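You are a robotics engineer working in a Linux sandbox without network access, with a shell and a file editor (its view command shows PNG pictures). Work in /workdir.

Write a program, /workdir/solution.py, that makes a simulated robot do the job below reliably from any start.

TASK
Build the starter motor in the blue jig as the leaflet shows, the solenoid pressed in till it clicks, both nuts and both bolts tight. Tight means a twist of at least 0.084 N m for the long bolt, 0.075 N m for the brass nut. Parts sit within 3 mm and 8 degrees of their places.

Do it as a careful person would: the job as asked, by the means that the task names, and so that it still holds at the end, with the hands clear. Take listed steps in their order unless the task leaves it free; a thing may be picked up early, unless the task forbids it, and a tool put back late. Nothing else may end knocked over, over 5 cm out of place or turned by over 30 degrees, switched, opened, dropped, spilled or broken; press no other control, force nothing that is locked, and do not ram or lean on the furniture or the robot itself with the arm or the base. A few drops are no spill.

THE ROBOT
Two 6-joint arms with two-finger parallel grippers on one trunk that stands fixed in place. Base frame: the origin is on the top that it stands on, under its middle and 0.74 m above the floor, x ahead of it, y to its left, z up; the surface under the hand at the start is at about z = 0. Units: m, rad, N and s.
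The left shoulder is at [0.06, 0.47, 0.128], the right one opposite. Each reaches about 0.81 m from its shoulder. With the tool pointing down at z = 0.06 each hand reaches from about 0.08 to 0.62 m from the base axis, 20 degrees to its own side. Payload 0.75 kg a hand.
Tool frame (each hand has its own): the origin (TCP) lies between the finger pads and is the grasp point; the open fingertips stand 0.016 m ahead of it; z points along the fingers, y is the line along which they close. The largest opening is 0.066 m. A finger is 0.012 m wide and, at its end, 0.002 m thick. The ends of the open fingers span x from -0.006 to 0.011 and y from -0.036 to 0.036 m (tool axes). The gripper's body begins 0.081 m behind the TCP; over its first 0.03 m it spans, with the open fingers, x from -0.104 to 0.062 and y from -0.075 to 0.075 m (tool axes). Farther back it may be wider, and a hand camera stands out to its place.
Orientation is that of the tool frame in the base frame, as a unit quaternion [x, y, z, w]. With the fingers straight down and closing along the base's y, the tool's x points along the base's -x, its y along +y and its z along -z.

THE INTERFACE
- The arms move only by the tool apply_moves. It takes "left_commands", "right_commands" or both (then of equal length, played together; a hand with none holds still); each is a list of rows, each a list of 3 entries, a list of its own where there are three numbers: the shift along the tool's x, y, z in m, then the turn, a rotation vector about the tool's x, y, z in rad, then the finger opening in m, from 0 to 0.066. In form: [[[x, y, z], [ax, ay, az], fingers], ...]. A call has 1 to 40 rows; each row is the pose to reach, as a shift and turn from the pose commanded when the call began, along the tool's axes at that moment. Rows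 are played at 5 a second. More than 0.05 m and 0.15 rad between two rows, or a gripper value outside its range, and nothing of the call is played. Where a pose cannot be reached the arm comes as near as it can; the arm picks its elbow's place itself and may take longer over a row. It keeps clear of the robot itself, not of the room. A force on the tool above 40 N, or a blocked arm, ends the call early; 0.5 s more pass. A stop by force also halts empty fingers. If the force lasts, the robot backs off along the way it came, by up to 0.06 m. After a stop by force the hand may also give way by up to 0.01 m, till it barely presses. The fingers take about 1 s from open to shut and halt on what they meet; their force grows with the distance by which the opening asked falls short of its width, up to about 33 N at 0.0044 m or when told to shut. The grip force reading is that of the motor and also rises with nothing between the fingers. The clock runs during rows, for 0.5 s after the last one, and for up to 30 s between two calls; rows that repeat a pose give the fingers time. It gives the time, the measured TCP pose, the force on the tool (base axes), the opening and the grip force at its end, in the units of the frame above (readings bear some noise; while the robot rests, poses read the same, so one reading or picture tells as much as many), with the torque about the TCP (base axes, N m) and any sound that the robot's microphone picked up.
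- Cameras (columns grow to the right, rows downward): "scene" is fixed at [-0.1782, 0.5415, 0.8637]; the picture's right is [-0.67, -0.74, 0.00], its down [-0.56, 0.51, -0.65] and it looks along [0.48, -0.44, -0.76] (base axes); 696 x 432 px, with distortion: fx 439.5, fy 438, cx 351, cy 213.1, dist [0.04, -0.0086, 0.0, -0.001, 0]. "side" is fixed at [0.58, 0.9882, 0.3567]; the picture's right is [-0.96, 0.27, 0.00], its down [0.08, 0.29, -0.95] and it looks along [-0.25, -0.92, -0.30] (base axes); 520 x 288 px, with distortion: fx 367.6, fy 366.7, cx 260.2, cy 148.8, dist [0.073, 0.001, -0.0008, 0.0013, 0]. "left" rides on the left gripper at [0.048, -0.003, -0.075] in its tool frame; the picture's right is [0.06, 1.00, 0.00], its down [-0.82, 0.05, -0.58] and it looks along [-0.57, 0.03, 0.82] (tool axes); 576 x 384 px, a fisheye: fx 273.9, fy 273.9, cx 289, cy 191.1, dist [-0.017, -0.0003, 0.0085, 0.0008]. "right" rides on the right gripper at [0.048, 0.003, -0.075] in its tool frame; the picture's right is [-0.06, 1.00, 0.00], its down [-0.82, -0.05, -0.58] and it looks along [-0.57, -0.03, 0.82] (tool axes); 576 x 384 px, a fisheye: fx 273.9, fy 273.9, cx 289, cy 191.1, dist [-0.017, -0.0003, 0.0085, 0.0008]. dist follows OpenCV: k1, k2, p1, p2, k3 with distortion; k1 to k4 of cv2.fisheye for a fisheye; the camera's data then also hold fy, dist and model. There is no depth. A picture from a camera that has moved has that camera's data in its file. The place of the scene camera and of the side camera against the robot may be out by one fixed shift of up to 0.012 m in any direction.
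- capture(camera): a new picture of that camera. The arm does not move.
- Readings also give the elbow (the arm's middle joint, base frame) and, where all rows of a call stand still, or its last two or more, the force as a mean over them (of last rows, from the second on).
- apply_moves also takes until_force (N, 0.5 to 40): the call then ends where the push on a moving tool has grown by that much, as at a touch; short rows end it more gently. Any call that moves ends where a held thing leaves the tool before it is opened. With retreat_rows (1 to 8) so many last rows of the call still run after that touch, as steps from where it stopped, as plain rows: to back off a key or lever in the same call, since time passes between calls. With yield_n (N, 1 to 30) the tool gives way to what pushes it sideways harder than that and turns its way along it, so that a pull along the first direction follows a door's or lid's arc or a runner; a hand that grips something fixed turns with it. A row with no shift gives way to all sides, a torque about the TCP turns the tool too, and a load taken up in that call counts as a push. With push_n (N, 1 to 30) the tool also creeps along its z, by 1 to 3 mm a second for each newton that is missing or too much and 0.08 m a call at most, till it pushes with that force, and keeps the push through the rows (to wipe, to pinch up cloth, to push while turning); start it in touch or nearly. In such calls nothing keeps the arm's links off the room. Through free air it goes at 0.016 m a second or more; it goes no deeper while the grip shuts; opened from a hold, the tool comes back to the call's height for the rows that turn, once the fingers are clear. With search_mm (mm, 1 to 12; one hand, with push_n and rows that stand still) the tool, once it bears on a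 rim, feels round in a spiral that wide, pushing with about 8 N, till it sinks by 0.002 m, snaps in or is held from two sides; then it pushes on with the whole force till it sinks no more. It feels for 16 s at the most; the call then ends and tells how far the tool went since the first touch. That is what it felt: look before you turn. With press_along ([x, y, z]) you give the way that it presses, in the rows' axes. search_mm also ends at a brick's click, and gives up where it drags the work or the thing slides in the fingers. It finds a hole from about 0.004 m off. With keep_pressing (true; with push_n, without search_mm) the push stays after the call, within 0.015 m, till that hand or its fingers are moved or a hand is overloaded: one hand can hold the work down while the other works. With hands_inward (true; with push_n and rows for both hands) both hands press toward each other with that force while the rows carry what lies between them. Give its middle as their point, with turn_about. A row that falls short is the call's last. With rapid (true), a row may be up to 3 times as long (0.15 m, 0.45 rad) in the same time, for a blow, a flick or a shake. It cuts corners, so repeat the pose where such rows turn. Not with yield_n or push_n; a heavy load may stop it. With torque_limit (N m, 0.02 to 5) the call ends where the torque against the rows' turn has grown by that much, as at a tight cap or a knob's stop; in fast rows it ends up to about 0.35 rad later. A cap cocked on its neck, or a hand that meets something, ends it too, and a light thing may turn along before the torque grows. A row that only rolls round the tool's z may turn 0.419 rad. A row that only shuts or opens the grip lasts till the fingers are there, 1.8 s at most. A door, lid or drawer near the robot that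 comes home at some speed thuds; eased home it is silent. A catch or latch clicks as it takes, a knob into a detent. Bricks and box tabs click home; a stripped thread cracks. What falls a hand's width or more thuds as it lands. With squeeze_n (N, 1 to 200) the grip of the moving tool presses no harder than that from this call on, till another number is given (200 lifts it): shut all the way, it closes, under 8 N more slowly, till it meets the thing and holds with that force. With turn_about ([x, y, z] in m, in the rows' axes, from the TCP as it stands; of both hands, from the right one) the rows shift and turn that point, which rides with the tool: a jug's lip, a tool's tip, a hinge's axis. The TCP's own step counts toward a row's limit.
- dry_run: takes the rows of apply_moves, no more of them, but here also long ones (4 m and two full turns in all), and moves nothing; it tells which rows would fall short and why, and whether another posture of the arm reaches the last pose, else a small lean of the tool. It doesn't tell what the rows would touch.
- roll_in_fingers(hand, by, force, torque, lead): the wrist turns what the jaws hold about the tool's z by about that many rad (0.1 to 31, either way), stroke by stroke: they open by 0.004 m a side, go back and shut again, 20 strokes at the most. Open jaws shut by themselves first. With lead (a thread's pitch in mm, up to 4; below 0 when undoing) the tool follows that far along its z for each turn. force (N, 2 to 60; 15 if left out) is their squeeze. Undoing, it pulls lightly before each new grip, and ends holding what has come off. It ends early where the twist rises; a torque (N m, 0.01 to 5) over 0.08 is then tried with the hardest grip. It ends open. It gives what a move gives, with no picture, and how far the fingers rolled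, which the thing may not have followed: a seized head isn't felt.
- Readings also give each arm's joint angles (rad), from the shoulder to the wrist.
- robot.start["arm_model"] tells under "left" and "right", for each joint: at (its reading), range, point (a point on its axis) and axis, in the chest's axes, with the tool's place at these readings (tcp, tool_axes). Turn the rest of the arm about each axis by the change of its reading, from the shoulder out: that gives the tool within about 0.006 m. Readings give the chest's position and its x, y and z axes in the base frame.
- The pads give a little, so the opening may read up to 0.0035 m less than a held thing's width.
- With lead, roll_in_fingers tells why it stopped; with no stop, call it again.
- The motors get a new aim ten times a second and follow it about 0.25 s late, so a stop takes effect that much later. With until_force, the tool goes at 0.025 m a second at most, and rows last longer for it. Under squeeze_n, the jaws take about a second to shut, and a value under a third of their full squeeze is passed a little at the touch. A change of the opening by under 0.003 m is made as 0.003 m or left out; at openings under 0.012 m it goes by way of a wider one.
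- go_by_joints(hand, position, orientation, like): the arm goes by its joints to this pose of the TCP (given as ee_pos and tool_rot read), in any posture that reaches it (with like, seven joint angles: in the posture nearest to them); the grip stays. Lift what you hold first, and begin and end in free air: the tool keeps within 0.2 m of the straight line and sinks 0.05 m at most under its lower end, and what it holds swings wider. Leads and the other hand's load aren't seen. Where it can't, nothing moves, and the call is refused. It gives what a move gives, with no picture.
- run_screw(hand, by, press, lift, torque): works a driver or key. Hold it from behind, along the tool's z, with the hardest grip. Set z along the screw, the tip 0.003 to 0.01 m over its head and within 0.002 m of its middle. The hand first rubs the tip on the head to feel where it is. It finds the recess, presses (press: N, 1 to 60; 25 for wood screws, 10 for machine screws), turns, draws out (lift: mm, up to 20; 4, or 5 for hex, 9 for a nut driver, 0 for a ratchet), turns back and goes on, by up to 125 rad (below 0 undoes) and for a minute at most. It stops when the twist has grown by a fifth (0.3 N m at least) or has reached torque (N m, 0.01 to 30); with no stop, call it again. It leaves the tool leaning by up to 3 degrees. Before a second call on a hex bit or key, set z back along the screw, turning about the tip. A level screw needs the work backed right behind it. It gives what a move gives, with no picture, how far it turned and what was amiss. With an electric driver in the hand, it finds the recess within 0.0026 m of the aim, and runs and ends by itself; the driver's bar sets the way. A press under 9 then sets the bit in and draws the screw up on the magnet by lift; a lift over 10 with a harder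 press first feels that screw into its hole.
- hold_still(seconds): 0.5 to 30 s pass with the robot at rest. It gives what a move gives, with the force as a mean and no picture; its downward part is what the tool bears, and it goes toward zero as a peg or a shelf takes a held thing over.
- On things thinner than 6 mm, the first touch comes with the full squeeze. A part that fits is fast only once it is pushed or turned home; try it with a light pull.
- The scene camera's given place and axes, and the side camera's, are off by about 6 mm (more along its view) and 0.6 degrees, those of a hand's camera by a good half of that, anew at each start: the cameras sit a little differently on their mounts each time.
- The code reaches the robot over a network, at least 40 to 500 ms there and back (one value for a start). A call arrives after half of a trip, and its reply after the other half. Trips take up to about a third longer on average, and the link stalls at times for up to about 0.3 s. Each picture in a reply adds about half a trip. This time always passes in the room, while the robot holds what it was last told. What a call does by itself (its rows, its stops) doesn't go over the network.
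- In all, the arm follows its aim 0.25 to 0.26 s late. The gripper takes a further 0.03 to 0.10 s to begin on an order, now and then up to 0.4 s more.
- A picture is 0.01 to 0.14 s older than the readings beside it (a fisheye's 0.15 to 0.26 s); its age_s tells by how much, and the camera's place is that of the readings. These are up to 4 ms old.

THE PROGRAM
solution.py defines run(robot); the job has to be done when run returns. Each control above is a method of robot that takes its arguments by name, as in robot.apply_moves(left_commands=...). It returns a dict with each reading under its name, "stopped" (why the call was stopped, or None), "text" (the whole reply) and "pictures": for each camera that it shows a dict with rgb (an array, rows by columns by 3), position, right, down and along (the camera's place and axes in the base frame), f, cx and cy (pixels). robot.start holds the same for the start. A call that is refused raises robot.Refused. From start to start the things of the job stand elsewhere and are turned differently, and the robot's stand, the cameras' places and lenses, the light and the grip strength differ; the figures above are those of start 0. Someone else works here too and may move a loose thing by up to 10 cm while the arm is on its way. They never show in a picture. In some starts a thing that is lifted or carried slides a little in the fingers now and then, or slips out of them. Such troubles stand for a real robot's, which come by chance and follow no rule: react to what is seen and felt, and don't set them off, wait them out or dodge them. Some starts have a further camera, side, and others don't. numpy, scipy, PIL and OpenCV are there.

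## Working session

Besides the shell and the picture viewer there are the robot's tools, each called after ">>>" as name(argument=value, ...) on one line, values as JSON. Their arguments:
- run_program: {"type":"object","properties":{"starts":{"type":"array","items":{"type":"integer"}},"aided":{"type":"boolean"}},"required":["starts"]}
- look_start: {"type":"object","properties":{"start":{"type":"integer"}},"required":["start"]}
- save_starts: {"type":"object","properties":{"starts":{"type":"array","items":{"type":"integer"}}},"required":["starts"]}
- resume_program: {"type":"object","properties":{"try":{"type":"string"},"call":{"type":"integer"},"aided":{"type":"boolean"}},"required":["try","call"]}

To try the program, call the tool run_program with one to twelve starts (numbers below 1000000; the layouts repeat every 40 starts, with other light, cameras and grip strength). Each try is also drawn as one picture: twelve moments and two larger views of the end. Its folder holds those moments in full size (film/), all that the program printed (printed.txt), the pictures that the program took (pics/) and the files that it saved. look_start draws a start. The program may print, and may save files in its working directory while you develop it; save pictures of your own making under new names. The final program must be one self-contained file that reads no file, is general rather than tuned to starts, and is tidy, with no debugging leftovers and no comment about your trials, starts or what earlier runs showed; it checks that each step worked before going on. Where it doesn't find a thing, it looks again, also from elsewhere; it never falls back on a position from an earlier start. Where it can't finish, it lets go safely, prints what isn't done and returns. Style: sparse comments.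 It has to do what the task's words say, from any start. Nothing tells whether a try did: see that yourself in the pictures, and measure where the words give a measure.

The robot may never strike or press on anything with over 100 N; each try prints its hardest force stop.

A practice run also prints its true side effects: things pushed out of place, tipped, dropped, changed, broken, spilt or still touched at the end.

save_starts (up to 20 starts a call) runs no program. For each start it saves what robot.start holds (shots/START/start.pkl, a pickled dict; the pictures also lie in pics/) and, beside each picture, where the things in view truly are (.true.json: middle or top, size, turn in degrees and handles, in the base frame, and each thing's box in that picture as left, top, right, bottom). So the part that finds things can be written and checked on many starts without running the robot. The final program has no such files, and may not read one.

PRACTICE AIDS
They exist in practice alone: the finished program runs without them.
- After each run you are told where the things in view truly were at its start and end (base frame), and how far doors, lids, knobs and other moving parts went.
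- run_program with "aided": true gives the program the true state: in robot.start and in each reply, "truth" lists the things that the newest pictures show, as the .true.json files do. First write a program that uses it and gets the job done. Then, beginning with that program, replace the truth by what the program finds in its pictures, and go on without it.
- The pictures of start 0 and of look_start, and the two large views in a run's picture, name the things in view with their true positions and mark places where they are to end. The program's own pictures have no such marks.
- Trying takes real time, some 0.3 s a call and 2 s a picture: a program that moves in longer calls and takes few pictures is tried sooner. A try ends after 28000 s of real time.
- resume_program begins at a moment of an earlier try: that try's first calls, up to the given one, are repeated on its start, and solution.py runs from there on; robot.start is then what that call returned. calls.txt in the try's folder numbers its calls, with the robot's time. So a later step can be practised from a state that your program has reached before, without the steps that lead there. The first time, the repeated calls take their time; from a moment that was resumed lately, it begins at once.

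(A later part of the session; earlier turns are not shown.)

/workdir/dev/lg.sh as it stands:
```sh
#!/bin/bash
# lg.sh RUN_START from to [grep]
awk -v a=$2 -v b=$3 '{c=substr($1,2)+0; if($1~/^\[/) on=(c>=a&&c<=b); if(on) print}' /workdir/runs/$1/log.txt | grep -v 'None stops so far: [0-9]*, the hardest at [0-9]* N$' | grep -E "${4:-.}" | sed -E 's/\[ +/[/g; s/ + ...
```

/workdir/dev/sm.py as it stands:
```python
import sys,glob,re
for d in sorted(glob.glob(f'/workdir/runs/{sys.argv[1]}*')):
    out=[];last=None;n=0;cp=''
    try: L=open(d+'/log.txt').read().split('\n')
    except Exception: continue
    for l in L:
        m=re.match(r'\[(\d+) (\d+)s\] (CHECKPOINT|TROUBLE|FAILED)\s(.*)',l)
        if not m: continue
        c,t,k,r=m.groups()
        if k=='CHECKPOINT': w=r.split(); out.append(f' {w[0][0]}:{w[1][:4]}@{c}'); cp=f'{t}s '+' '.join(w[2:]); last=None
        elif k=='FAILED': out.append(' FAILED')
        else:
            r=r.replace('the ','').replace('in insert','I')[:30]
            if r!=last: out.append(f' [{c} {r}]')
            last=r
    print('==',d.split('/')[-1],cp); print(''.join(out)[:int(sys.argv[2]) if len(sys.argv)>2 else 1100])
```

```bash
cd /workdir; cat src/j_screws.py src/g_look.py; python3 dev/sm.py 057 900
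```

```text
# ---------------------------------------------------------------- nuts and bolts

class Thread:
    """A screw's pitch, the fingers' gap on its flats and on its flange, and the height for the fingertips, in mm."""

    def __init__(self, *sizes):
        self.pitch, self.flats, self.flange, self.hold = np.array(sizes) * MM


THREADS = {'nut': Thread(1.25, 12.3, 16.4, 4), 'bolt': Thread(0.8, 9.5, 12.9, 128.4)}
ENGAGED, LOOSE = 0.007, 0.0195
TWIST = 0.12


class Screwing:
    """Runs a screw down and tightens it with strokes of the wrist, telling its height by counting the turns."""

    def __init__(self, fitter, seat):
        self.fitter, self.room, self.screw, self.seat = fitter, fitter.room, seat.thing, seat
        self.thread, self.arm, self.slant = THREADS[seat.name], None, None
        self.left, self.higher, self.stalls, self.misses = ENGAGED, 0.0, 0, 0

    @property
    def height(self):
        return max(self.left, 0) + self.higher

    @property
    def place(self):
        return shift(*self.seat.at(-ENGAGED)[:3, 3]) @ shift(z=self.height)

    def posture(self, arm, slant, back=0.0):
        """Joint angles that put the wrist's axis through the screw's flats."""
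        flats = self.place @ shift(z=self.thread.hold + 0.002)
        return arm.solve(flats @ slant @ shift(z=0.002 - TIP - back - arm.tip[2, 3]) @ arm.tip)

    def window(self, arm, slant):
        """The best span for the wrist, one that keeps the fingers free and near level: its merit and both ends."""
        angles = np.linspace(-2.9, 2.9, 59)
        q = np.c_[np.tile(self.posture(arm, slant, 0.003)[:5], (len(angles), 1)), angles]
        free = np.min([self.room.clearance(arm, q, gap, 0.003, [self.screw], np.zeros((0, 4)))
                       for gap in (self.thread.flange, LOOSE)], 0)
        rocking = np.abs(arm.frames(q)[-1][:, 2, 1])
        merit = np.minimum(np.minimum(free / 0.003, (0.33 - rocking) / 0.12), 1)
        return max((merit[i:j + 1].min() + 0.25 * np.log(j - i) - 0.003 * abs(angles[i] - arm.q[5]), angles[i], angles[j])
                   for i in range(len(angles)) for j in range(i + 6, min(i + 47, len(angles))))

    def choose_hand(self):
        """Takes the hand and the slant that have the best window with the least lean and a bent elbow."""
        tilts, ways = (a.ravel() for a in np.meshgrid(np.arange(0, 33, 2) * DEG, AZIMUTHS * DEG, indexing='ij'))
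        slants, options = spin(2, ways) @ spin(1, tilts) @ spin(2, -ways) @ DOWN, []
        for arm in self.room.arms:
            arm.forget()
            q = np.array([self.posture(arm, slants, back) for back in (0, 0.015)]) * [1, 1, 1, 1, 1, 0]
            score = np.where(slack(q).min(0) > 0.02, -tilts - 2 * np.maximum(0.9 - q[0, :, 2], 0) ** 2, -np.inf)
            for _ in range(5):
                k = score.argmax()
                if np.isfinite(score[k]):
                    options.append((score[k] + 0.3 * self.window(arm, shift(z=-self.height) @ slants[k])[0], arm, slants[k]))
                score[slants[:, :3, 2] @ slants[k, :3, 2] > np.cos(4.5 * DEG)] = -np.inf
        if not options:
            raise Trouble(f'neither hand can turn the {self.screw.name}')
        _, self.arm, self.slant = max(options, key=lambda option: option[0])
        log('driver', self.arm.name, lean_of(self.slant @ DOWN) / DEG, self.posture(self.arm, self.slant)[2], np.array(self.window(self.arm, self.slant)) * [10, 57, 57])

    def look(self):
        """Finds where the hand stands to the motor."""
        guess = Guess(self.place @ rz(heading(self.screw.T[:3, 0])), (0.0003, 0.0003, 0.002), (0.003, 0.003, 0.3))
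        sights = self.fitter.study([View(self.arm)], {self.screw: [guess]}, self.seat.socket)
        log('  look', self.left / MM, self.higher / MM, tw(inv(self.place) @ guess.T)[:3], agreement(sights, self.screw), dev_screw(self.screw))
        self.screw.T = self.place @ rz(heading(guess.T[:3, 0]))
        if agreement(sights) < 0.25:
            self.arm.forget()
            raise Trouble("the motor isn't where it was")

    def centre(self):
        arm = self.arm
        for _ in range(6):
            q = np.r_[self.posture(arm, self.slant)[:5], arm.q[5]]
            miss = (arm.frames(q)[-1] - arm.tool)[:3, 3]
            log('  centre', miss / MM)
            if norm(miss * [1, 1, 0.7]) < 0.001:
                break
            arm.follow([q], 0.03)

    def feel(self):
        """The fingers' gap tells whether they hold the flats, or are too low or too high for that."""
        gap, thread = self.arm.gap, self.thread
        if gap < thread.flats - 0.0012:
            self.higher, self.misses = max(self.higher - 0.0012, -0.0015 - max(self.left, 0)), self.misses + 1
            raise Trouble(f'the fingers came off the {self.screw.name}')
        if gap > thread.flange + 0.002:
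            raise Trouble(f'the fingers met something beside the {self.screw.name}')
        self.misses, self.higher = 0, self.higher + 0.0004 if gap > thread.flange - 0.0009 else 0.96 * self.higher

    def open_fingers(self):
        for _ in range(2):
            if self.arm.gap < LOOSE - 0.0015 or self.arm.opening < LOOSE:
                self.arm.relax(LOOSE, squeeze_n=200)

    def twist_home(self, last):
        """Turns on slowly with the hardest grip; tells whether the twist stopped that twice running."""
        arm, stops = self.arm, 0
        arm.set_fingers(0, squeeze_n=200)
        while stops == 1 or not stops and arm.aimed[5] < last - 0.05:
            stopped = arm.roll(min(max(last, arm.q[5] + 0.3), JOINT_HIGH[5] + 0.1), 0.04, TWIST)
            log('  tighten', bool(stopped), arm.q[5] / DEG, arm.gap / MM, arm.torque[2])
            self.feel()
            stops = stops + 1 if 'torque' in stopped else 0
        return stops == 2

    def stroke(self, short):
        """Takes the screw anew and turns it; tells whether it came tight."""
        arm, per_radian = self.arm, self.thread.pitch / (2 * np.pi)
        _, first, last = self.window(arm, self.slant)
        if arm.roll(first, 0.4, 0.12):
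            raise Trouble('the open fingers caught on something')
        self.centre()
        last = min(last, first + (self.left - short) / per_radian + 0.1) if short else last
        near = self.left - (last - first) * per_radian < 0.0008
        arm.relax(0, squeeze_n=18 if near else 10)
        log('  grip', arm.gap / MM, arm.force)
        self.feel()
        start, stopped = arm.q[5], ''
        try:
            stopped = arm.roll(last, 0.12 if near else 0.4, 0.06)
            tight = 'torque' in stopped and self.twist_home(last)
        finally:
            share = 1 if arm.gap > self.thread.flats - 0.0012 else 0.7 if stopped else 0
            self.left -= (arm.q[5] - start) * per_radian * share
        log('stroke', first / DEG, last / DEG, (arm.q[5] - start) / DEG, tight, arm.gap / MM, arm.force, self.left / MM, (arm.tool[2, 3] - TIP - self.place[2, 3] - self.thread.hold) / MM)
        self.feel()
        self.open_fingers()
        self.stalls = self.stalls + 1 if tight else 0
        return tight

    def run(self, short=0.0):
        """Tells whether the screw is home and tight, or as far short of that as asked."""
        self.choose_hand()
        arm, room = self.arm, self.room
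        over = np.r_[self.posture(arm, self.slant, 0.015)[:5], self.window(arm, self.slant)[1]]
        room.make_way(arm, [over, np.r_[over[:5], over[5] + 2], np.r_[over[:5], over[5] + 4]])
        arm.set_fingers(LOOSE + 0.004)
        room.travel(arm, over)
        self.look()
        try:
            self.centre()
            arm.set_fingers(LOOSE)
            looked = np.inf
            while self.left > (short or -ENGAGED):
                if self.left < looked - 0.002:
                    self.look()
                    looked = self.left
                if self.stroke(short):
                    if self.left > 0.002 and self.stalls < 3:
                        raise Trouble(f'the {self.screw.name} stalled early')
                    return True
            return bool(short)
        finally:
            self.open_fingers()
            arm.go(arm.tool @ shift(z=-0.025), 0.06)
            self.screw.T = self.place @ rz(heading(self.screw.T[:3, 0]))


# ---------------------------------------------------------------- looking with the hands' cameras

def fingers_at(chain, gap):
    return [(shape_of(name), [*chain, shift(y=side * gap / 2)]) for name, side in (('fingerp', 1), ('fingerm', -1))]


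class View:
    """A picture from a hand's camera, with the true pose of that hand still to be fitted."""

    def __init__(self, arm, doubt=1.0):
        self.arm, self.picture = arm, arm.picture()
        self.q, self.gap = arm.q, arm.gap
        if arm.sighted is not None:
            doubt *= min(1.0, 0.35 + 2 * np.abs(arm.q - arm.sighted).max())
        self.tool = Guess(arm.tool, min(0.0022 * doubt, 0.0075), 0.012 * doubt, (0, 0, -0.03))
        self.camera = [self.tool, arm.mount]
        for shape, chain in fingers_at([inv(arm.mount)], self.gap):
            for solid in shape.solids:
                rim = apply(Sight.product(chain), np.concatenate([edge[0] for edge in solid.edges(4)]) * MM)
                rim = rim[unit(rim)[:, 2] > 0.15]
                if len(rim) > 2:
                    hull = cv2.convexHull(self.picture.pixels(rim).astype(np.int32))
                    cv2.fillConvexPoly(self.picture.blocked, hull, 1)
                    cv2.polylines(self.picture.blocked, [hull], True, 1, 7)


def screens_before(eye, solid, solids):
    """The solids, each a shape with a chain, that may hide a part of this one."""
    def cone(shape, chain):
        ray = apply(Sight.product(chain), shape.middle) - eye
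        return unit(ray), np.arcsin(min(1, shape.radius / norm(ray))), norm(ray)

    way, width, far = cone(*solid)
    found = []
    for other in solids:
        ray, spread, away = cone(*other)
        if other is not solid and way @ ray > np.cos(width + spread) and away - other[0].radius < far + solid[0].radius:
            found.append((away, other))
    return [other for _, other in sorted(found, key=lambda entry: entry[0])]


def sights_of(room, views, things, chains=None):
    """Sights of these things in these views; chains gives the poses of those being fitted."""
    chains, sights = chains or {}, []
    tools = {arm: arm.tool for arm in room.arms} | {view.arm: view.tool for view in views}
    chains = {arm.held: [tools[arm], arm.grip] for arm in room.arms if arm.held} | chains
    solids = {t: (t.shape, chains.get(t, [t.T])) for t in [*room.things, *things]
              if t in chains or not (t.covered or t.lost or t.name == 'leaflet')}
    for view in views:
        eye, other = Sight.product(view.camera), room.other(view.arm)
        hand = [*fingers_at([tools[other]], other.gap), (shape_of('palm'), [tools[other]])]
        for thing in things:
            shape, chain = solids[thing]
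            middle = apply(inv(eye) @ Sight.product(chain), shape.middle)
            if norm(middle) < 0.42 and unit(middle)[2] > 0.4 - shape.radius / norm(middle):
                screens = screens_before(eye[:3, 3], solids[thing], [*solids.values(), *hand])
                trust = 0.15 if thing is view.arm.held and shape is shape_of('bolt') else min(1, 0.2 / norm(middle)) ** 2
                sights.append(Sight(view.picture, view.camera, shape, chain, screens, trust))
                sights[-1].thing, sights[-1].view = thing, view
    return sights


def agreement(sights, thing=None, view=None):
    """The share of the expected edges that the pictures show."""
    chosen = [s for s in sights if thing in (None, s.thing) and view in (None, s.view) and len(s.k) >= 8]
    return sum(s.match() * len(s.k) for s in chosen) / max(1, sum(len(s.k) for s in chosen))


def support(sights):
    """The edges that are there, less a share of all that are expected."""
    return sum(s.trust * (s.match() - 0.3) * len(s.k) / (s.k[-1] + 1) for s in sights if len(s.k) >= 8)


def thread_offset(view, T, inside):
    """Finds the bright thread of a bolt near T; gives the way across the view (x, y of T) and the offset, or zeros."""
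    M = inv(Sight.product(view.camera)) @ T
    side = unit(np.cross(EZ, inv(M)[:3, 3]))
    u, z = np.arange(-14, 14.1, 0.25), np.r_[4.5:16:0.5, 18.5:25:0.5]
    pixels = view.picture.pixels(apply(M, (u[:, None] * side + z[:, None, None] * EZ) * MM))
    tone = np.sqrt(cv2.remap(view.picture.rgb, pixels.astype('f4'), None, cv2.INTER_CUBIC).min(-1).astype('f4'))
    slope = ndimage.gaussian_filter1d(tone, 2, order=1)
    slope = slope / (np.abs(slope) + 0.5)
    thread, shank = (rows.mean(0)[:, None] - rows.mean(0) for rows in (slope[z < 17], slope[z > 17]))
    step = np.maximum(ndimage.uniform_filter1d(tone[(12 < z) & (z < 17)].mean(0) - tone[z > 17].mean(0), 18), 0)
    score = thread - 0.35 * np.maximum(shank, 0) + 0.6 * np.tanh(np.interp((u[:, None] + u) / 2, u, step) / 3)
    score -= 0.0005 * (u[:, None] + u) ** 2 + 0.06 * (u - u[:, None] - 5) ** 2
    left, right = u[list(np.unravel_index(score.argmax(), score.shape))]
    # The side that faces the inside mirrors the dark barrel, so only the other edge can be trusted.
    inward = side @ unit(apply(inv(T), inside) * [1, 1, 0])
    middle = left + 2.7 if inward > 0.5 else right - 2.7 if inward < -0.5 else (left + right) / 2
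    log('  thread', middle, right - left, inward, score.max())
    return np.r_[side[:2], middle * MM] * (score.max() > 0.3)


def viewpoints(arm, target, distances, rises, above=0.25):
    """Postures whose camera shows the target above the picture's middle, with the ways they look."""
    grid = np.meshgrid(np.arange(24) * np.pi / 12, np.array(rises) * DEG, distances, [0, np.pi])
    azimuth, rise, distance, roll = (a.ravel() for a in grid)
    frames = spin(2, azimuth) @ spin(1, np.pi / 2 + rise)
    frames[:, :3, 3] = target - distance[:, None] * frames[:, :3, 2]
    q = arm.solve(frames @ spin(2, roll - np.pi / 2) @ rx(-above) @ inv(arm.mount))
    keep = slack(q) > 0.08
    return q[keep], frames[keep]


def calibrate_mount(arm, room):
    """Fits the camera's place on the hand to the fingers that it sees."""
    mount, sights = Guess(arm.mount, 0.002, 0.005), []
    for opening in (OPEN, 0.02):
        arm.set_fingers(opening)
        picture = arm.picture()
        picture.blocked[300:] = 1
        sights += [Sight(picture, [mount], *finger) for finger in fingers_at([], arm.gap)]
    hunt(sights, mount)
    fit(sights, [mount], (2.5, 1.5, 1, 0.7))
    arm.mount = mount.T
    arm.set_fingers(OPEN)


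def blue_spot(picture, camera):
    """The middle of the largest patch of the jig's blue on the bench, and its area."""
    x, y = np.meshgrid(np.arange(0.1, 0.52, 0.004), np.arange(-0.35, 0.35, 0.004))
    points = np.stack([x, y, np.full(x.shape, 0.03)], -1)
    pixels = picture.pixels(apply(inv(camera), points))
    r, g, b = np.moveaxis(cv2.remap(picture.rgb, pixels.astype('f4'), None, cv2.INTER_LINEAR) + 4.0, -1, 0)
    blue = ndimage.binary_opening(picture.shows(pixels) & (b > 1.45 * r) & (b > 1.25 * g), iterations=2)
    patches, count = ndimage.label(ndimage.binary_closing(blue, iterations=4))
    if not count:
        return None, 0
    patch = patches == np.bincount(patches[patches > 0]).argmax()
    return points[patch].mean(0), patch.sum() * 0.004 ** 2


def find_jig(room):
    """Finds the jig in the scene camera or, failing that, from the hands."""
    for arm in (None, *room.arms, None):
        if arm:
            q, _ = viewpoints(arm, np.array([0.3, 0, 0]), [0.38], [60, 75])
            room.travel(arm, q[np.abs(q - arm.q).max(1).argmin()])
        picture = arm.picture() if arm else Picture(room.robot.capture(camera='scene')['pictures']['scene'])
        place, area = blue_spot(picture, picture.given)
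        if area > 0.008:
            jig = Guess(shift(*place[:2]) @ rz(-np.pi / 2), (0.015, 0.015, 0.005), (0.005, 0.005, 0.08))
            sights = [Sight(picture, [picture.given], shape_of('jig'), [jig])]
            hunt(sights, jig)
            fit(sights, [jig])
            if sights[0].match() > 0.25:
                return Thing('jig', shift(*jig.T[:2, 3]) @ rz(heading(jig.T[:3, 0])))
        if arm:
            room.park(arm)
    raise Trouble("the jig wasn't found")


def calibrate_arm(room, arm, jig, views):
    """Learns the arm's errors from four more views of the jig, in postures as unlike as can be."""
    q, _ = viewpoints(arm, jig.middle, [0.24, 0.3], [45, 60, 75, 88])
    q = q[(room.clearance(arm, q, OPEN, 0.04) > 0.03) & (slack(q) > 0.15)]
    tried, before = [], len(views)
    while len(views) < before + 4:
        if len(tried) == 10 or not len(q):
            raise Trouble(f"the {arm.name} camera doesn't make out the jig")
        novelty = np.linalg.norm((q[:, None] - tried) * [1, 2, 2, 1, 1, 0.4], axis=-1).min(1) if tried else -np.abs(q - arm.q).max(1)
        tried.append(q[novelty.argmax()])
        room.travel(arm, tried[-1])
        view = View(arm, 2.5 if len(views) > before else 4)
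        sights = sights_of(room, [view], [jig])
        hunt(sights, view.tool, 8000)
        fit(sights, [view.tool], (6, 4, 2.5, 1.5, 1, 0.7))
        if agreement(sights) > 0.35:
            views.append(view)
            room.learn(views)
== 057_start163 1230s rss 361 750 real 1178 wait 744 cpu 242
 p:nose@91 p:pini@130 p:ring@185 p:carr@226 p:plan@292 [357 planet isn't where it was] [387 no grasp was found for planet] [411 planet isn't where it was] [511 no grasp was found for planet] [535 planet isn't where it was] [559 no grasp was found for planet] [579 fingers missed planet] FAILED p:plan@579 [590 fingers missed planet] [593 planet isn't where it was] [631 fingers missed planet] [652 planet isn't where it was] [679 fingers missed planet] [713 planet isn't where it was] [733 fingers missed planet] FAILED p:plan@750 [767 fingers missed planet] [789 planet is turned otherwise tha]
== 057_start173 747s rss 356 483 real 785 wait 507 cpu 98
 p:nose@91 p:pini@143 p:ring@210 p:carr@253 p:plan@311 p:plan@349 p:plan@394 p:bear@436 p:arma@483 [507 I right arm was stopped on its] [514 no place was found to set arma] FAILED
== 057_start175 401s rss 356 278 real 494 wait 303 cpu 71
 p:nose@90 p:pini@130 p:ring@177 p:carr@213 p:plan@278 [314 I left arm can't reach along t] [314 left arm can't reach along tha] [327 fingers missed planet] [416 I planet has slid too far in f] [417 no place was found to set plan] FAILED
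== 057_start176 1636s rss 358 1082 real 1870 wait 1489 cpu 189
 p:nose@91 p:pini@175 p:ring@221 p:carr@268 p:plan@334 p:plan@368 [371 planet isn't where it was] p:plan@422 p:bear@480 p:arma@518 p:barr@554 p:plun@607 p:sole@650 c:sole@730 p:brus@764 [789 fingers missed brushes] p:nut@858 t:nut@900 p:nut@972 t:nut@1003 [1062 fingers came off nut] p:cove@1082 [1224 I cover doesn't go in] FAILED
== 057_start177 2513s real 2682 wait 2218 cpu 261
 p:nose@91 p:pini@152 p:ring@192 p:carr@245 [253 carrier isn't where it was] [269 carrier is turned otherwise th] p:plan@352 p:plan@420 p:plan@458 p:bear@509 p:arma@551 p:barr@595 p:plun@676 p:sole@711 c:sole@766 p:brus@803 [823 I brushes slipped out of finge] [823 brushes slipped out of fingers] p:nut@873 [877 nut is turned otherwise than i] t:nut@919 p:nut@978 t:nut@1037 p:cove@1093 p:bolt@1142 p:bolt@1220 [1232 fingers missed bolt] s:bolt@1309 t:bolt@1369 [1438 fingers came off bolt] t:bolt@1498 [1512 fingers came off bolt] e:1533@1533
== 057_start178 2290s real 2786 wait 2383 cpu 223
 p:nose@91 p:pini@128 p:ring@213 p:carr@250 p:plan@301 p:plan@339 [343 planet isn't where it was] [373 fingers missed planet] p:plan@427 p:bear@461 p:arma@495 p:barr@535 p:plun@604 p:sole@650 c:sole@711 p:brus@747 p:nut@801 t:nut@837 p:nut@915 t:nut@975 p:cove@1042 p:bolt@1089 p:bolt@1182 s:bolt@1323 t:bolt@1383 [1397 fingers came off bolt] [1507 bolt stalled early] [1534 fingers came off bolt] t:bolt@1661 e:1677@1677
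== 057_start179 1933s rss 363 1208 real 2026 wait 1575 cpu 247
 p:nose@91 p:pini@136 p:ring@183 p:carr@215 p:plan@278 [286 fingers missed planet] p:plan@352 p:plan@391 [400 planet isn't where it was] p:bear@452 p:arma@484 p:barr@519 p:plun@609 p:sole@658 c:sole@769 p:brus@797 [828 no free way for left arm] p:nut@887 t:nut@927 [992 fingers came off nut] p:nut@1027 t:nut@1073 [1098 fingers came off nut] p:cove@1163 p:bolt@1208 [1332 left arm can't reach along tha] [1332 no place was found to set bolt] FAILED
== 057_start180 1238s rss 360 752 real 1292 wait 741 cpu 306
 p:nose@91 p:pini@129 p:ring@174 p:carr@207 [216 carrier isn't where it was] [265 fingers missed carrier] p:plan@439 [450 fingers missed planet] [498 planet isn't where it was] [522 no grasp was found for planet] [544 planet isn't where it was] [643 no grasp was found for planet] [665 fingers missed planet] p:plan@752 [762 fingers missed planet]
== 057_start181 1427s rss 368 1002 real 1738 wait 1312 cpu 211
 p:nose@89 p:pini@126 p:ring@185 [220 I left arm can't reach along t] p:carr@269 p:plan@323 p:plan@361 p:plan@395 p:bear@441 p:arma@480 p:barr@523 p:plun@576 p:sole@610 c:sole@664 p:brus@696 p:nut@743 t:nut@794 p:nut@864 [871 nut isn't where it was] t:nut@930 p:cove@1002 [1180 I cover doesn't go in] FAILED
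```

```bash
cd /workdir; W=170 dev/lg.sh 057_start176 1082 1230 | head -130
```

```text
[1082 1636s] TRUTH [('new solenoid', [0.325, -0.094, 0.153], -92.0, 0)]
[1082 1636s] CHECKPOINT place cover rss 358 1082 real 1870 wait 1489 cpu 189
[1088 1647s] turn cover [135 135 72 55 46 50 57 72 63 64 76 142 142 142 67 64 62 75 73 67 62 61 82 135]
[1088 1647s] examine cover 2 [0.8 1.1 -0.1 -0.1 0. 179.9] 0.67 0.06
[1088 1647s] plan right [np.int64(19), np.int64(7)] True -0.81 -0.40 [0. 20.]
[1091 1652s] locate cover [-0.6 -0.6 0.2] [-0.1 -0.1 -0.1] tool [-0.3 -0.2 0.8 0.1 -0.1 0. ] 0.72
[1093 1654s] locate cover [-0.1 0. 0. ] [0.1 -0.1 0.1] tool [0.1 -0. 0.1 -0. 0. -0. ] 0.71
[1094 1656s] at grasp [-0. 0.2 0.7 -0.1 0.4 -0.5] [-0.4 0.3 2.6]
[1096 1660s] reply apply_moves stopped in row 1 (right hand): the held thing left the tool; the commanded pose is now the measured one 
[1097 1660s] gap 18.90 20.20 25.10 [0.5 0.5 1.7 -0.4 0.6 -0. ]
[1099 1662s] held cover [0.1 -1.4 1.1 -1.2 -0. 0. ] 0.69 0.69 -0.00 
[1099 1662s] insert -0.03 [0. 6.]
[1101 1666s] route True 65 tilt 0.00 [1.8 -0.4 2.6 -0.3 1.2 -0.8] [1.2 0.4 0.8 -0.3 1.7 -2.3] 0.16
[1105 1671s] held cover [-0.1 -0.2 -0.2 -0.1 0.7 -0.4] 0.73 0.73 -0.00 
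[1105 1671s] study r[1.6 -1.7 0.8] 0.56 l[-0. 0.9 -0.9] 0.61 motor [0.2 -0. ]
[1105 1671s] over cover [-0.1 -0.2 -0.2 -0.1 0.8 -0.4] 0.73 0.59 [('est-true', array([0.8, 0.5, 0.6]), 0, 0.4)]
[1105 1671s] gate [-2.7 2.2 6.9] [-0.4 0.2 -1.7]
[1111 1677s] held cover [-0.1 -0. 0. 0. 0.2 -0. ] 0.74 0.73 -0.00 
[1111 1677s] study r[0.1 0.7 0.3] 0.55 l[0.1 0.2 -0.3] 0.61 motor [0.2 0.3]
[1111 1677s] over cover [-0.2 0. -0. 0. 0.3 -0. ] 0.73 0.56 [('est-true', array([1.3, -0.5, 0.2]), 1, 0.4)]
[1111 1677s] gate [1.3 -0.2 -0.5] [-0.2 0.3 -0.2]
[1118 1683s] held cover [0. -0. 0. 0. 0. -0.] 0.70 0.70 0.00 
[1118 1683s] study r[0.4 -0.3 -0.5] 0.57 l[-0.6 -0.2 -0. ] 0.62 motor [-0.1 0.4]
[1118 1683s] over cover [0.7 0.3 0.2 1. -2.3 0.4] 0.69 0.60 [('est-true', array([1.2, -0.4, 1.7]), 1, 3.0)]
[1118 1683s] gate [0.2 -0. -0. ] [0.8 -2.8 0.4]
[1123 1688s] held cover [-0.3 -0.1 -0.1 -0.5 1.1 -0.3] 0.72 0.72 -0.00 
[1123 1688s] study r[0.2 -1.7 -0.1] 0.55 l[-0.1 -0.1 -0.1] 0.61 motor [0.1 -0.1]
[1123 1688s] over cover [-0. 0.1 0. 0.2 0.1 -0.1] 0.69 0.60 [('est-true', array([0.5, 1.2, 1.2]), 2, 0.4)]
[1123 1688s] gate [-1.3 0.2 0.5] [0.4 -0.1 -0. ]
[1126 1692s] lower 12.23 [-0.1 -0. -0.7] [4.4 10.4 3.6] 18.90
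[1127 1693s] lower 0.00 [-0.4 -0.6 0.6] [5.4 9.7 2.7] 18.90
[1129 1693s] held cover [-0.3 -0.2 -0. -0.7 0.9 -0.2] 0.74 0.73 -0.00 
[1129 1693s] study r[-0.7 1. 0. ] 0.62 l[-0. -0.3 0.2] 0.63 motor [-0.2 0.3]
[1129 1693s] over cover [0.1 -0.2 0.1 -0.4 -0.6 0.2] 0.70 0.58 [('est-true', array([1. , 0.1, 1.2]), 2, 0.3)]
[1129 1693s] gate [1.9 -0.6 0.4] [-0.2 -0.3 0.6]
[1131 1696s] lower 8.02 [0.5 3. 3.9] [4.5 9.1 12.1] 19.30
[1131 1696s] caught 11.87 [0. 0.]
[1134 1698s] held cover [1.1 -0.9 0.4 -1.3 -0.1 -2.7] 0.72 0.72 -0.00 
[1134 1698s] study r[-0.2 -0.3 0.3] 0.61 l[-0.2 -0.2 0.2] 0.64 motor [-0.1 -0. ]
[1134 1698s] over cover [1.7 -0.7 0.5 -0.5 -2.7 -2.2] 0.69 0.59 [('est-true', array([0.6, 0.5, 1.2]), 1, 2.7)]
[1134 1698s] gate [2.3 -1. 1.6] [-0.4 -2.6 -2.1]
[1137 1700s] held cover [-0.6 -0.3 -0.2 -0.5 1.2 -0.4] 0.71 0.71 0.00 
[1137 1700s] study r[-0.3 -0.4 -0.7] 0.60 l[-0.2 -0.1 -0.1] 0.64 motor [-0.3 -0.1]
[1137 1700s] over cover [-0.4 -0.3 -0.2 -0.5 0.6 -0.3] 0.70 0.56 [('est-true', array([0.6, 0.1, 1.6]), 2, 0.4)]
[1137 1700s] gate [-0.3 -1. 0. ] [-0.2 0.3 -0.3]
[1141 1705s] lower 7.65 [-0.2 0.2 7.9] [3.6 7.5 6.2] 18.90
[1141 1705s] caught 15.55 [0. 0.]
[1146 1710s] lower 13.18 [1.3 -0. 2.3] [2.9 8.8 4.2] 18.90
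[1147 1712s] lower 7.74 [1.2 0.1 7.9] [3.6 8.1 6.7] 18.90
[1147 1712s] caught 15.63 [0.5 -0.6]
[1150 1715s] lower 13.38 [1.2 -0.1 1.7] [3.5 10.2 4.5] 18.90
[1151 1716s] lower 7.56 [0.8 -0.1 8.1] [3.8 8. 6.1] 18.90
[1151 1716s] caught 15.66 [-0. 0.9]
[1154 1718s] held cover [-0. -0.3 -0. -0.6 1. -0.5] 0.73 0.72 -0.00 
[1156 1724s] study r[0.5 0.6 -0.4] 0.62 l[-0.2 -0.4 0.7] 0.62 l[-2. 1. -2.4] 0.57 motor [0.1 -0.2]
[1156 1724s] over cover [0.2 -0.5 -0. -1.3 -0.3 -0.1] 0.68 0.51 0.52 [('est-true', array([0.2, 0.4, 1.1]), 2, 1.5)]
[1156 1724s] gate [-0.4 0.3 1.7] [-1.4 -0.3 -0.1]
[1160 1730s] lower 12.76 [0.1 -0.2 3.8] [3.8 7.6 6.2] 18.90
[1160 1730s] caught 16.58 [-0.9 -0. ]
[1166 1736s] lower 13.63 [0.2 0.6 2.2] [4.8 9.7 4. ] 18.90
[1167 1737s] lower 7.93 [1.8 3. 5.6] [1.1 4.6 10.3] 19.10
[1167 1737s] caught 13.58 [1. 0.8]
[1173 1744s] lower 12.38 [1.1 0.4 2.4] [-0.2 -0.1 3.2] 19.10
[1174 1745s] lower 7.40 [0.9 0.4 7.6] [3.2 7.5 6.5] 19.10
[1174 1745s] caught 15.03 [-0.3 -0.9]
[1177 1746s] held cover [0.8 -1.8 0.1 -2. 0.1 -2.1] 0.75 0.76 0.01 
[1179 1754s] study r[0.3 0.2 0.5] 0.56 l[0.1 -0.2 -0.4] 0.56 l[0.5 -0.9 -0.1] 0.55 motor [0.1 -0.3]
[1179 1754s] over cover [1.3 -1.8 0.1 -2.1 -1.8 -1.9] 0.67 0.52 0.50 [('est-true', array([0.7, 0.3, 1.6]), 2, 2.4)]
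[1179 1754s] gate [2.2 -1.3 1.8] [-1.7 -1.7 -2.7]
[1183 1757s] held cover [-0.2 0.1 0. 0.3 0.8 -0.2] 0.72 0.71 -0.00 
[1183 1757s] study r[-0.3 0.1 0. ] 0.60 l[-0.6 -0.3 -0.2] 0.57 motor [-0.1 0.3]
[1183 1757s] over cover [0. 0.1 0. 0.4 -0.4 0. ] 0.69 0.52 [('est-true', array([0.6, 0.7, 1.1]), 1, 0.6)]
[1183 1757s] gate [0.3 0.3 -0.6] [0.4 -0.4 -0. ]
[1188 1763s] lower 13.11 [1.6 0.8 2.5] [3.9 8.1 4.6] 19.10
[1189 1764s] lower 7.79 [2. 2.6 5.5] [2.9 7.1 12.8] 19.30
[1189 1764s] caught 13.32 [0.9 -0.5]
[1195 1770s] lower 12.05 [0.6 0.8 3.2] [3.7 8.8 3.4] 19.10
[1196 1772s] lower 7.65 [1.6 2.6 6.2] [1.1 4.6 9.7] 19.10
[1196 1772s] caught 13.82 [-0.2 0.9]
[1201 1777s] lower 8.68 [0.4 -0. 6.6] [3. 7. 5.4] 18.90
[1201 1777s] caught 15.32 [-1. -0.1]
[1204 1778s] held cover [0.7 -2.8 0.1 -4. -0. -1.3] 0.71 0.71 -0.00 
[1206 1787s] study r[-0.3 -0.4 -0.2] 0.54 l[-1.7 -0.3 -0. ] 0.57 l[-0.5 0.2 0.4] 0.56 motor [-0.2 -0. ]
[1206 1787s] over cover [0.9 -2.9 0.2 -4.3 -0.9 -1.1] 0.70 0.47 0.51 [('est-true', array([0.2, 0.6, 1.2]), 4, 3.8)]
[1206 1787s] gate [0.8 -4.5 2.2] [-3.6 -1.2 -1. ]
[1209 1789s] held cover [-0.2 0.1 -0. 0.2 0.9 -0. ] 0.72 0.73 0.01 
[1209 1789s] study r[-0.3 0. 0.3] 0.56 l[0.2 -0.1 -0.4] 0.58 motor [0.2 -0.1]
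[1209 1789s] over cover [-0.1 -0.2 0.1 -0.6 0.1 0.1] 0.69 0.56 [('est-true', array([0.5, 0.3, 1.2]), 1, 0.8)]
[1209 1789s] gate [-0.5 -0.2 0.1] [-0.7 0.2 0.1]
[1214 1795s] lower 12.90 [0.6 0.5 1.8] [2.5 7.4 3.3] 18.90
[1215 1796s] lower 7.34 [0.9 0.8 7.7] [2.4 7.2 7. ] 18.90
[1215 1796s] caught 15.07 [1. 0.8]
[1220 1802s] lower 12.91 [1.7 1.7 1.5] [0.8 5.3 8. ] 18.90
[1221 1803s] lower 7.19 [1. 0.7 7.3] [3.9 8. 5.5] 18.90
[1221 1803s] caught 14.53 [-0.3 -0.9]
[1224 1806s] TROUBLE in insert the cover doesn't go in
[1225 1808s] insert -0.00 [0. 6.]
[1226 1814s] route True 4 tilt 0.00 [1.2 0.2 1.2 -0.3 1.3 -2.3] [1.2 0.2 1.1 -0.3 1.3 -2.3] 0.02
[1229 1815s] held cover [0.3 -1. 0.1 -1.2 -0.2 -0.1] 0.71 0.70 -0.01 
[1229 1815s] study r[1.7 -2.2 0.1] 0.58 l[0.4 0.4 -0.7] 0.58 motor [0.2 -0.1]
[1229 1815s] over cover [0.6 -1. 0.2 -1.2 -1.1 -0.1] 0.66 0.62 [('est-true', array([1.3, 1.5, 2.1]), 2, 2.3)]
[1229 1815s] gate [-0.9 -0.6 10.4] [-1.4 -1.9 0.3]
```

```bash
cd /workdir; W=170 dev/lg.sh 057_start181 1002 1190 | head -110; grep -n "cover\|brushes" src/c_models.py | head -20
```

```text
[1002 1427s] TRUTH [('new solenoid', [0.326, -0.094, 0.153], -90.0, 0)]
[1002 1427s] CHECKPOINT place cover rss 368 1002 real 1738 wait 1312 cpu 211
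[1008 1437s] turn cover [139 138 63 61 64 66 63 67 65 60 64 139 139 139 61 60 61 66 63 62 61 64 71 139]
[1008 1437s] examine cover 2 [-0.3 -0.5 0.4 0.7 -0.6 179.9] 0.68 0.61
[1008 1437s] plan right [np.int64(1), np.int64(7)] True -0.83 -0.40 [0. 20.]
[1011 1442s] locate cover [-0.1 -0.1 0.3] [0.4 0.3 0.2] tool [-0.6 -0. 1.4 0.1 -0.2 0. ] 0.73
[1017 1447s] locate cover [-0.2 -0. -0.1] [-0.1 -0.1 0.2] tool [-0. 0. -0.2 -0. -0. 0. ] 0.79
[1021 1451s] at grasp [-0.4 -0.1 -0.9 -0.1 -0.1 -0.1] [5.8 0.2 -0.6]
[1024 1454s] gap 18.90 20.20 28.60 [-0.1 0.4 -0.1 -0.4 -0.2 0.1]
[1026 1456s] held cover [-0.2 -0.4 -0.1 -0.1 -0.2 -0. ] 0.73 0.74 0.00 
[1026 1456s] insert -0.05 [0. 6.]
[1027 1460s] route True 37 tilt 0.00 [-0. 0.5 1.3 -0. 1.6 0.2] [1. 0.4 0.8 0.2 1.7 2.4] 1.05
[1031 1466s] held cover [-0. 0. -0.2 -0.3 0.2 -0.1] 0.75 0.75 -0.00 
[1031 1466s] study r[-1. -0.4 -0.7] 0.58 l[-0.1 -2.4 -2. ] 0.57 motor [0.6 0.3]
[1031 1466s] over cover [0.1 0.1 0.1 -0.2 0.1 -0.2] 0.75 0.52 [('est-true', array([0.7, 0.6, 1.6]), 0, 0.5)]
[1031 1466s] gate [1.4 -1.9 11.8] [0.3 0.4 -0.2]
[1035 1470s] held cover [-0.1 -0.1 -0.3 -0.1 0.2 0.1] 0.75 0.75 -0.00 
[1035 1470s] study r[0.2 -0.5 0. ] 0.61 l[0. -0.1 -0.1] 0.57 motor [0.4 0.1]
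[1035 1470s] over cover [-0. 0. 0.1 0.1 0.1 0. ] 0.74 0.54 [('est-true', array([-0.1, 0.5, 1.5]), 1, 0.2)]
[1035 1470s] gate [-0.3 -1. -1.3] [-0.1 -0.2 -0.3]
[1039 1475s] lower 8.99 [0.5 -0.4 -2.1] [6.6 9.8 3.6] 18.90
[1040 1476s] lower 0.00 [0.7 0.1 -0.4] [7.2 8.9 4.2] 18.90
[1042 1476s] held cover [-0.1 -0.1 -0.4 -0.2 0.2 0. ] 0.72 0.72 0.00 
[1042 1476s] study r[-0.1 0.2 0.8] 0.65 l[0. -0.3 -0.1] 0.59 motor [0.1 0.1]
[1042 1476s] over cover [0. 0. 0. -0. 0. -0.] 0.71 0.47 [('est-true', array([0.6, 0.3, 1.7]), 0, 0.2)]
[1042 1476s] gate [-0.1 0.8 -1.1] [-0.2 -0.1 0. ]
[1044 1479s] lower 6.94 [-0.4 0. 3.6] [6.2 9.5 6.4] 18.90
[1044 1479s] caught 10.54 [0. 0.]
[1047 1480s] held cover [2.8 0.4 -0.3 0.5 -4.7 -2. ] 0.73 0.75 0.02 
[1047 1480s] study r[0.1 -0.3 -0.3] 0.62 l[-0.1 -0. 0.5] 0.58 motor [0.2 -0. ]
[1047 1480s] over cover [2.9 0.5 0. 0.8 -4.9 -2.2] 0.74 0.49 [('est-true', array([-0.5, 0.4, 1.3]), 6, 4.9)]
[1047 1480s] gate [3.3 0. 4. ] [1.1 -4.8 -2.3]
[1050 1482s] held cover [-0.2 -0. -0.4 0.1 0.1 0.4] 0.74 0.74 -0.00 
[1050 1482s] study r[-0.1 0.3 -0.1] 0.59 l[0.1 -0.2 -0. ] 0.60 motor [-0.2 -0. ]
[1050 1482s] over cover [-0. 0.1 -0.2 0.3 -0.1 0.2] 0.73 0.49 [('est-true', array([0.2, 0.2, 1.5]), 1, 0.3)]
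[1050 1482s] gate [-0. 0.5 -0.9] [0.3 -0.2 0.1]
[1051 1484s] lower 6.84 [-0.3 0.7 5.2] [5.2 6.3 2.8] 18.90
[1051 1484s] caught 12.06 [0. 0.]
[1054 1488s] lower 8.03 [-0. 0.7 3.4] [6.4 8.8 4.8] 18.90
[1055 1489s] lower 0.00 [-0.5 2.5 8.9] [5.3 7. 7.7] 18.90
[1056 1491s] pressed [-2.5 5.3 6.5] [3.6 6.2 13.9] 18.90
[1056 1491s] caught 6.54 [-0.8 0.2]
[1062 1498s] lower 5.62 [-1.6 1.3 2.7] [5. 8.9 4.2] 18.90
[1063 1500s] lower 0.00 [-1.3 1.4 8.4] [0.6 4.2 5.4] 18.90
[1064 1501s] pressed [-0.4 3.1 7.5] [1. 4.1 14.8] 18.90
[1064 1501s] caught 7.50 [0.2 -0. ]
[1067 1502s] held cover [4.3 0.5 0.6 0.1 -5.8 -4. ] 0.70 0.68 -0.02 
[1069 1509s] study r[0.3 -0. 0.1] 0.65 l[1. 0.1 0.1] 0.58 l[-1.7 -0.8 -3.5] 0.57 motor [-0.2 -0.2]
[1069 1509s] over cover [5. 0.8 0.8 1.4 -9. -3.5] 0.69 0.43 0.47 [('est-true', array([-0.5, 0. , 0.1]), 9, 9.1)]
[1069 1509s] gate [4.1 0.1 2. ] [1.1 -9. -2.7]
[1075 1514s] held cover [0.9 0.5 0.2 1. -1.1 -0.7] 0.80 0.81 0.01 
[1075 1514s] study r[1.5 -0.2 0.2] 0.52 l[-0.5 0.1 -0.1] 0.57 motor [-0.1 0. ]
[1075 1514s] over cover [1.3 0.4 0.3 0.2 -2.8 -0.4] 0.74 0.48 [('est-true', array([-0.3, 1.3, 1.3]), 2, 3.1)]
[1075 1514s] gate [1.9 1.3 2. ] [0.7 -3. -0.3]
[1081 1519s] held cover [2.3 1.2 -0.6 1. -3.2 -1.1] 0.75 0.80 0.05 [2.7 1.4 -0.1 2.7 -4. -1.4]
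[1081 1519s] study r[-1. -0.5 1.2] 0.55 l[-2.1 0.4 -0.4] 0.57 motor [-0.1 0.3]
[1081 1519s] over cover [2.8 1.5 0. 2.8 -4.5 -1.4] 0.79 0.47 [('est-true', array([-0.6, 0.7, 0.3]), 5, 5.3)]
[1081 1519s] gate [3. 0.6 -1. ] [2.8 -4.5 -1.3]
[1090 1528s] lower 5.60 [-1. 1.9 2.8] [5.4 6.5 5. ] 18.90
[1091 1529s] lower 0.00 [-1. 2.8 7.1] [1.4 1. 10.3] 18.90
[1092 1531s] pressed [-0.8 3.8 6.8] [1. 1. 13.3] 18.90
[1092 1531s] caught 6.79 [0. 0.6]
[1098 1538s] lower 5.38 [-2.2 2. 1.9] [3.3 5.8 4.9] 18.90
[1099 1539s] lower 0.00 [-2.1 4.1 6.7] [1.8 2.3 11.3] 18.90
[1100 1541s] pressed [-1.9 4.5 6.7] [1.8 2. 14.7] 18.90
[1100 1541s] caught 6.72 [0.4 -0.7]
[1106 1546s] lower 5.37 [-0.9 1.2 3.1] [3.7 5.5 3.7] 18.90
[1107 1548s] lower 0.00 [-1.2 2.8 7. ] [1.7 2.5 11.4] 18.90
[1108 1549s] pressed [-0.9 3.4 7.1] [1.6 1.8 14.2] 18.90
[1108 1549s] caught 7.05 [-0.7 -0.3]
[1111 1551s] held cover [5. 2.1 0.1 2.9 -8.1 0.2] 0.72 0.73 0.02 
[1113 1557s] study r[1.2 -0.4 -1.7] 0.55 l[0.6 -0.1 -1.5] 0.59 l[-0.1 -2.1 -3.4] 0.59 motor [-0.2 -0.2]
[1113 1557s] over cover [5.4 2.3 0.8 3.9 -9. 0. ] 0.72 0.46 0.46 [('est-true', array([-0.7, 0.8, 1.1]), 9, 9.2)]
[1113 1557s] gate [4.1 -0.1 2.5] [4.1 -8.3 -0.5]
[1119 1563s] held cover [1.7 0.6 0.2 1.4 -2.8 -1. ] 0.78 0.78 0.01 
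[1119 1563s] study r[2.4 -2.8 0.3] 0.53 l[0.8 -0.8 -0.9] 0.58 motor [-0.2 0.1]
[1119 1563s] over cover [1.7 0.6 0.2 1.5 -2.8 -1.3] 0.78 0.48 [('est-true', array([-3.2, 1.8, 3.7]), 3, 3.3)]
[1119 1563s] gate [2.2 -0.4 3.8] [2.1 -2.6 0.2]
[1125 1569s] held cover [2.2 0.9 0.2 1.5 -3.7 -0.3] 0.82 0.82 0.00 
[1125 1569s] study r[-0.6 0.4 0.2] 0.50 l[0.5 -0.3 0. ] 0.58 motor [-0.5 0.5]
[1125 1569s] over cover [2.2 0.9 0.2 1.4 -3.7 -0.3] 0.81 0.48 [('est-true', array([-1.8, 1.1, 3.4]), 3, 3.5)]
[1125 1569s] gate [1.2 1.8 2.5] [1.1 -3.3 -1.6]
[1134 1578s] lower 5.27 [-1.8 1.8 4.9] [-0.4 1.8 10.7] 18.90
[1134 1578s] caught 10.13 [0.2 1. ]
[1140 1585s] lower 6.15 [-2.5 1.9 4.4] [-1.2 2.4 7.1] 18.90
[1140 1585s] caught 10.56 [0.8 -0.3]
[1146 1591s] lower 6.91 [-0.9 1. 3.8] [-0.4 1.8 6.4] 18.90
[1146 1591s] caught 10.75 [-1. 0.3]
[1149 1592s] held cover [3.2 1.4 -0.1 3.1 -6.3 0.5] 0.78 0.79 0.00 
[1151 1598s] study r[-0.8 0.5 -0.7] 0.48 l[-0.3 -1.4 0. ] 0.58 l[-1.5 -0.7 -2.9] 0.57 motor [-0. -0.3]
[1151 1598s] over cover [3.5 1.6 0.2 2.9 -6.8 0.6] 0.77 0.49 0.45 [('est-true', array([-1.4, 0.6, 0.8]), 7, 7.3)]
[1151 1598s] gate [3.7 0.8 0.4] [3. -6.7 0.1]
[1157 1604s] held cover [0.3 0.2 -0.3 0.6 -0.8 -0. ] 0.76 0.76 -0.00 
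[1157 1604s] study r[-1.4 -0.2 0.7] 0.51 l[-1.8 -0.4 -0.6] 0.56 motor [-0. -0.2]
[1157 1604s] over cover [0.6 0.4 -0.1 0.5 -1.2 0.1] 0.74 0.46 [('est-true', array([-1.7, 1.2, 0.4]), 2, 1.3)]
[1157 1604s] gate [2.4 3.8 -2.3] [0.7 -1.2 -0.2]
[1163 1609s] held cover [0.6 0.2 -0.3 0.7 -1.1 -0.2] 0.76 0.76 -0.00 
[1163 1609s] study r[0.4 0. 0. ] 0.50 l[-0.5 -0.4 -0. ] 0.56 motor [-0.1 0. ]
[1163 1609s] over cover [1. 0.4 0.2 0.7 -1.6 -0.2] 0.75 0.41 [('est-true', array([-2.1, 1.1, 0.6]), 2, 2.0)]
[1163 1609s] gate [1.7 1.4 -1. ] [0.8 -1.8 0. ]
[1170 1617s] lower 7.25 [0.6 0.9 5.6] [1.8 -0.1 8.3] 18.90
[1170 1617s] caught 12.87 [0.4 -0.8]
[1175 1622s] lower 8.03 [0.7 0.5 4.6] [1.1 -2.1 5.2] 18.90
[1175 1622s] caught 12.62 [0.8 0.5]
[1180 1626s] TROUBLE in insert the cover doesn't go in
[1181 1628s] insert -0.00 [0. 6.]
[1182 1631s] route True 3 tilt 0.00 [0.7 0.2 1.5 1.2 1.2 1.5] [0.7 0.2 1.5 1.2 1.2 1.5] 0.01
[1185 1632s] held cover [0.5 0.5 -0.4 1.2 -1.3 0. ] 0.78 0.78 0.00 
[1185 1632s] study r[0.4 -2.4 -0.6] 0.48 l[1.7 -2. -0. ] 0.53 motor [0.4 0. ]
[1185 1632s] over cover [0.8 0.6 -0.2 1. -1.7 0.2] 0.77 0.51 [('est-true', array([0. , 0.7, 0.8]), 2, 1.8)]
109:def make_brushes():
121:def make_cover():
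```

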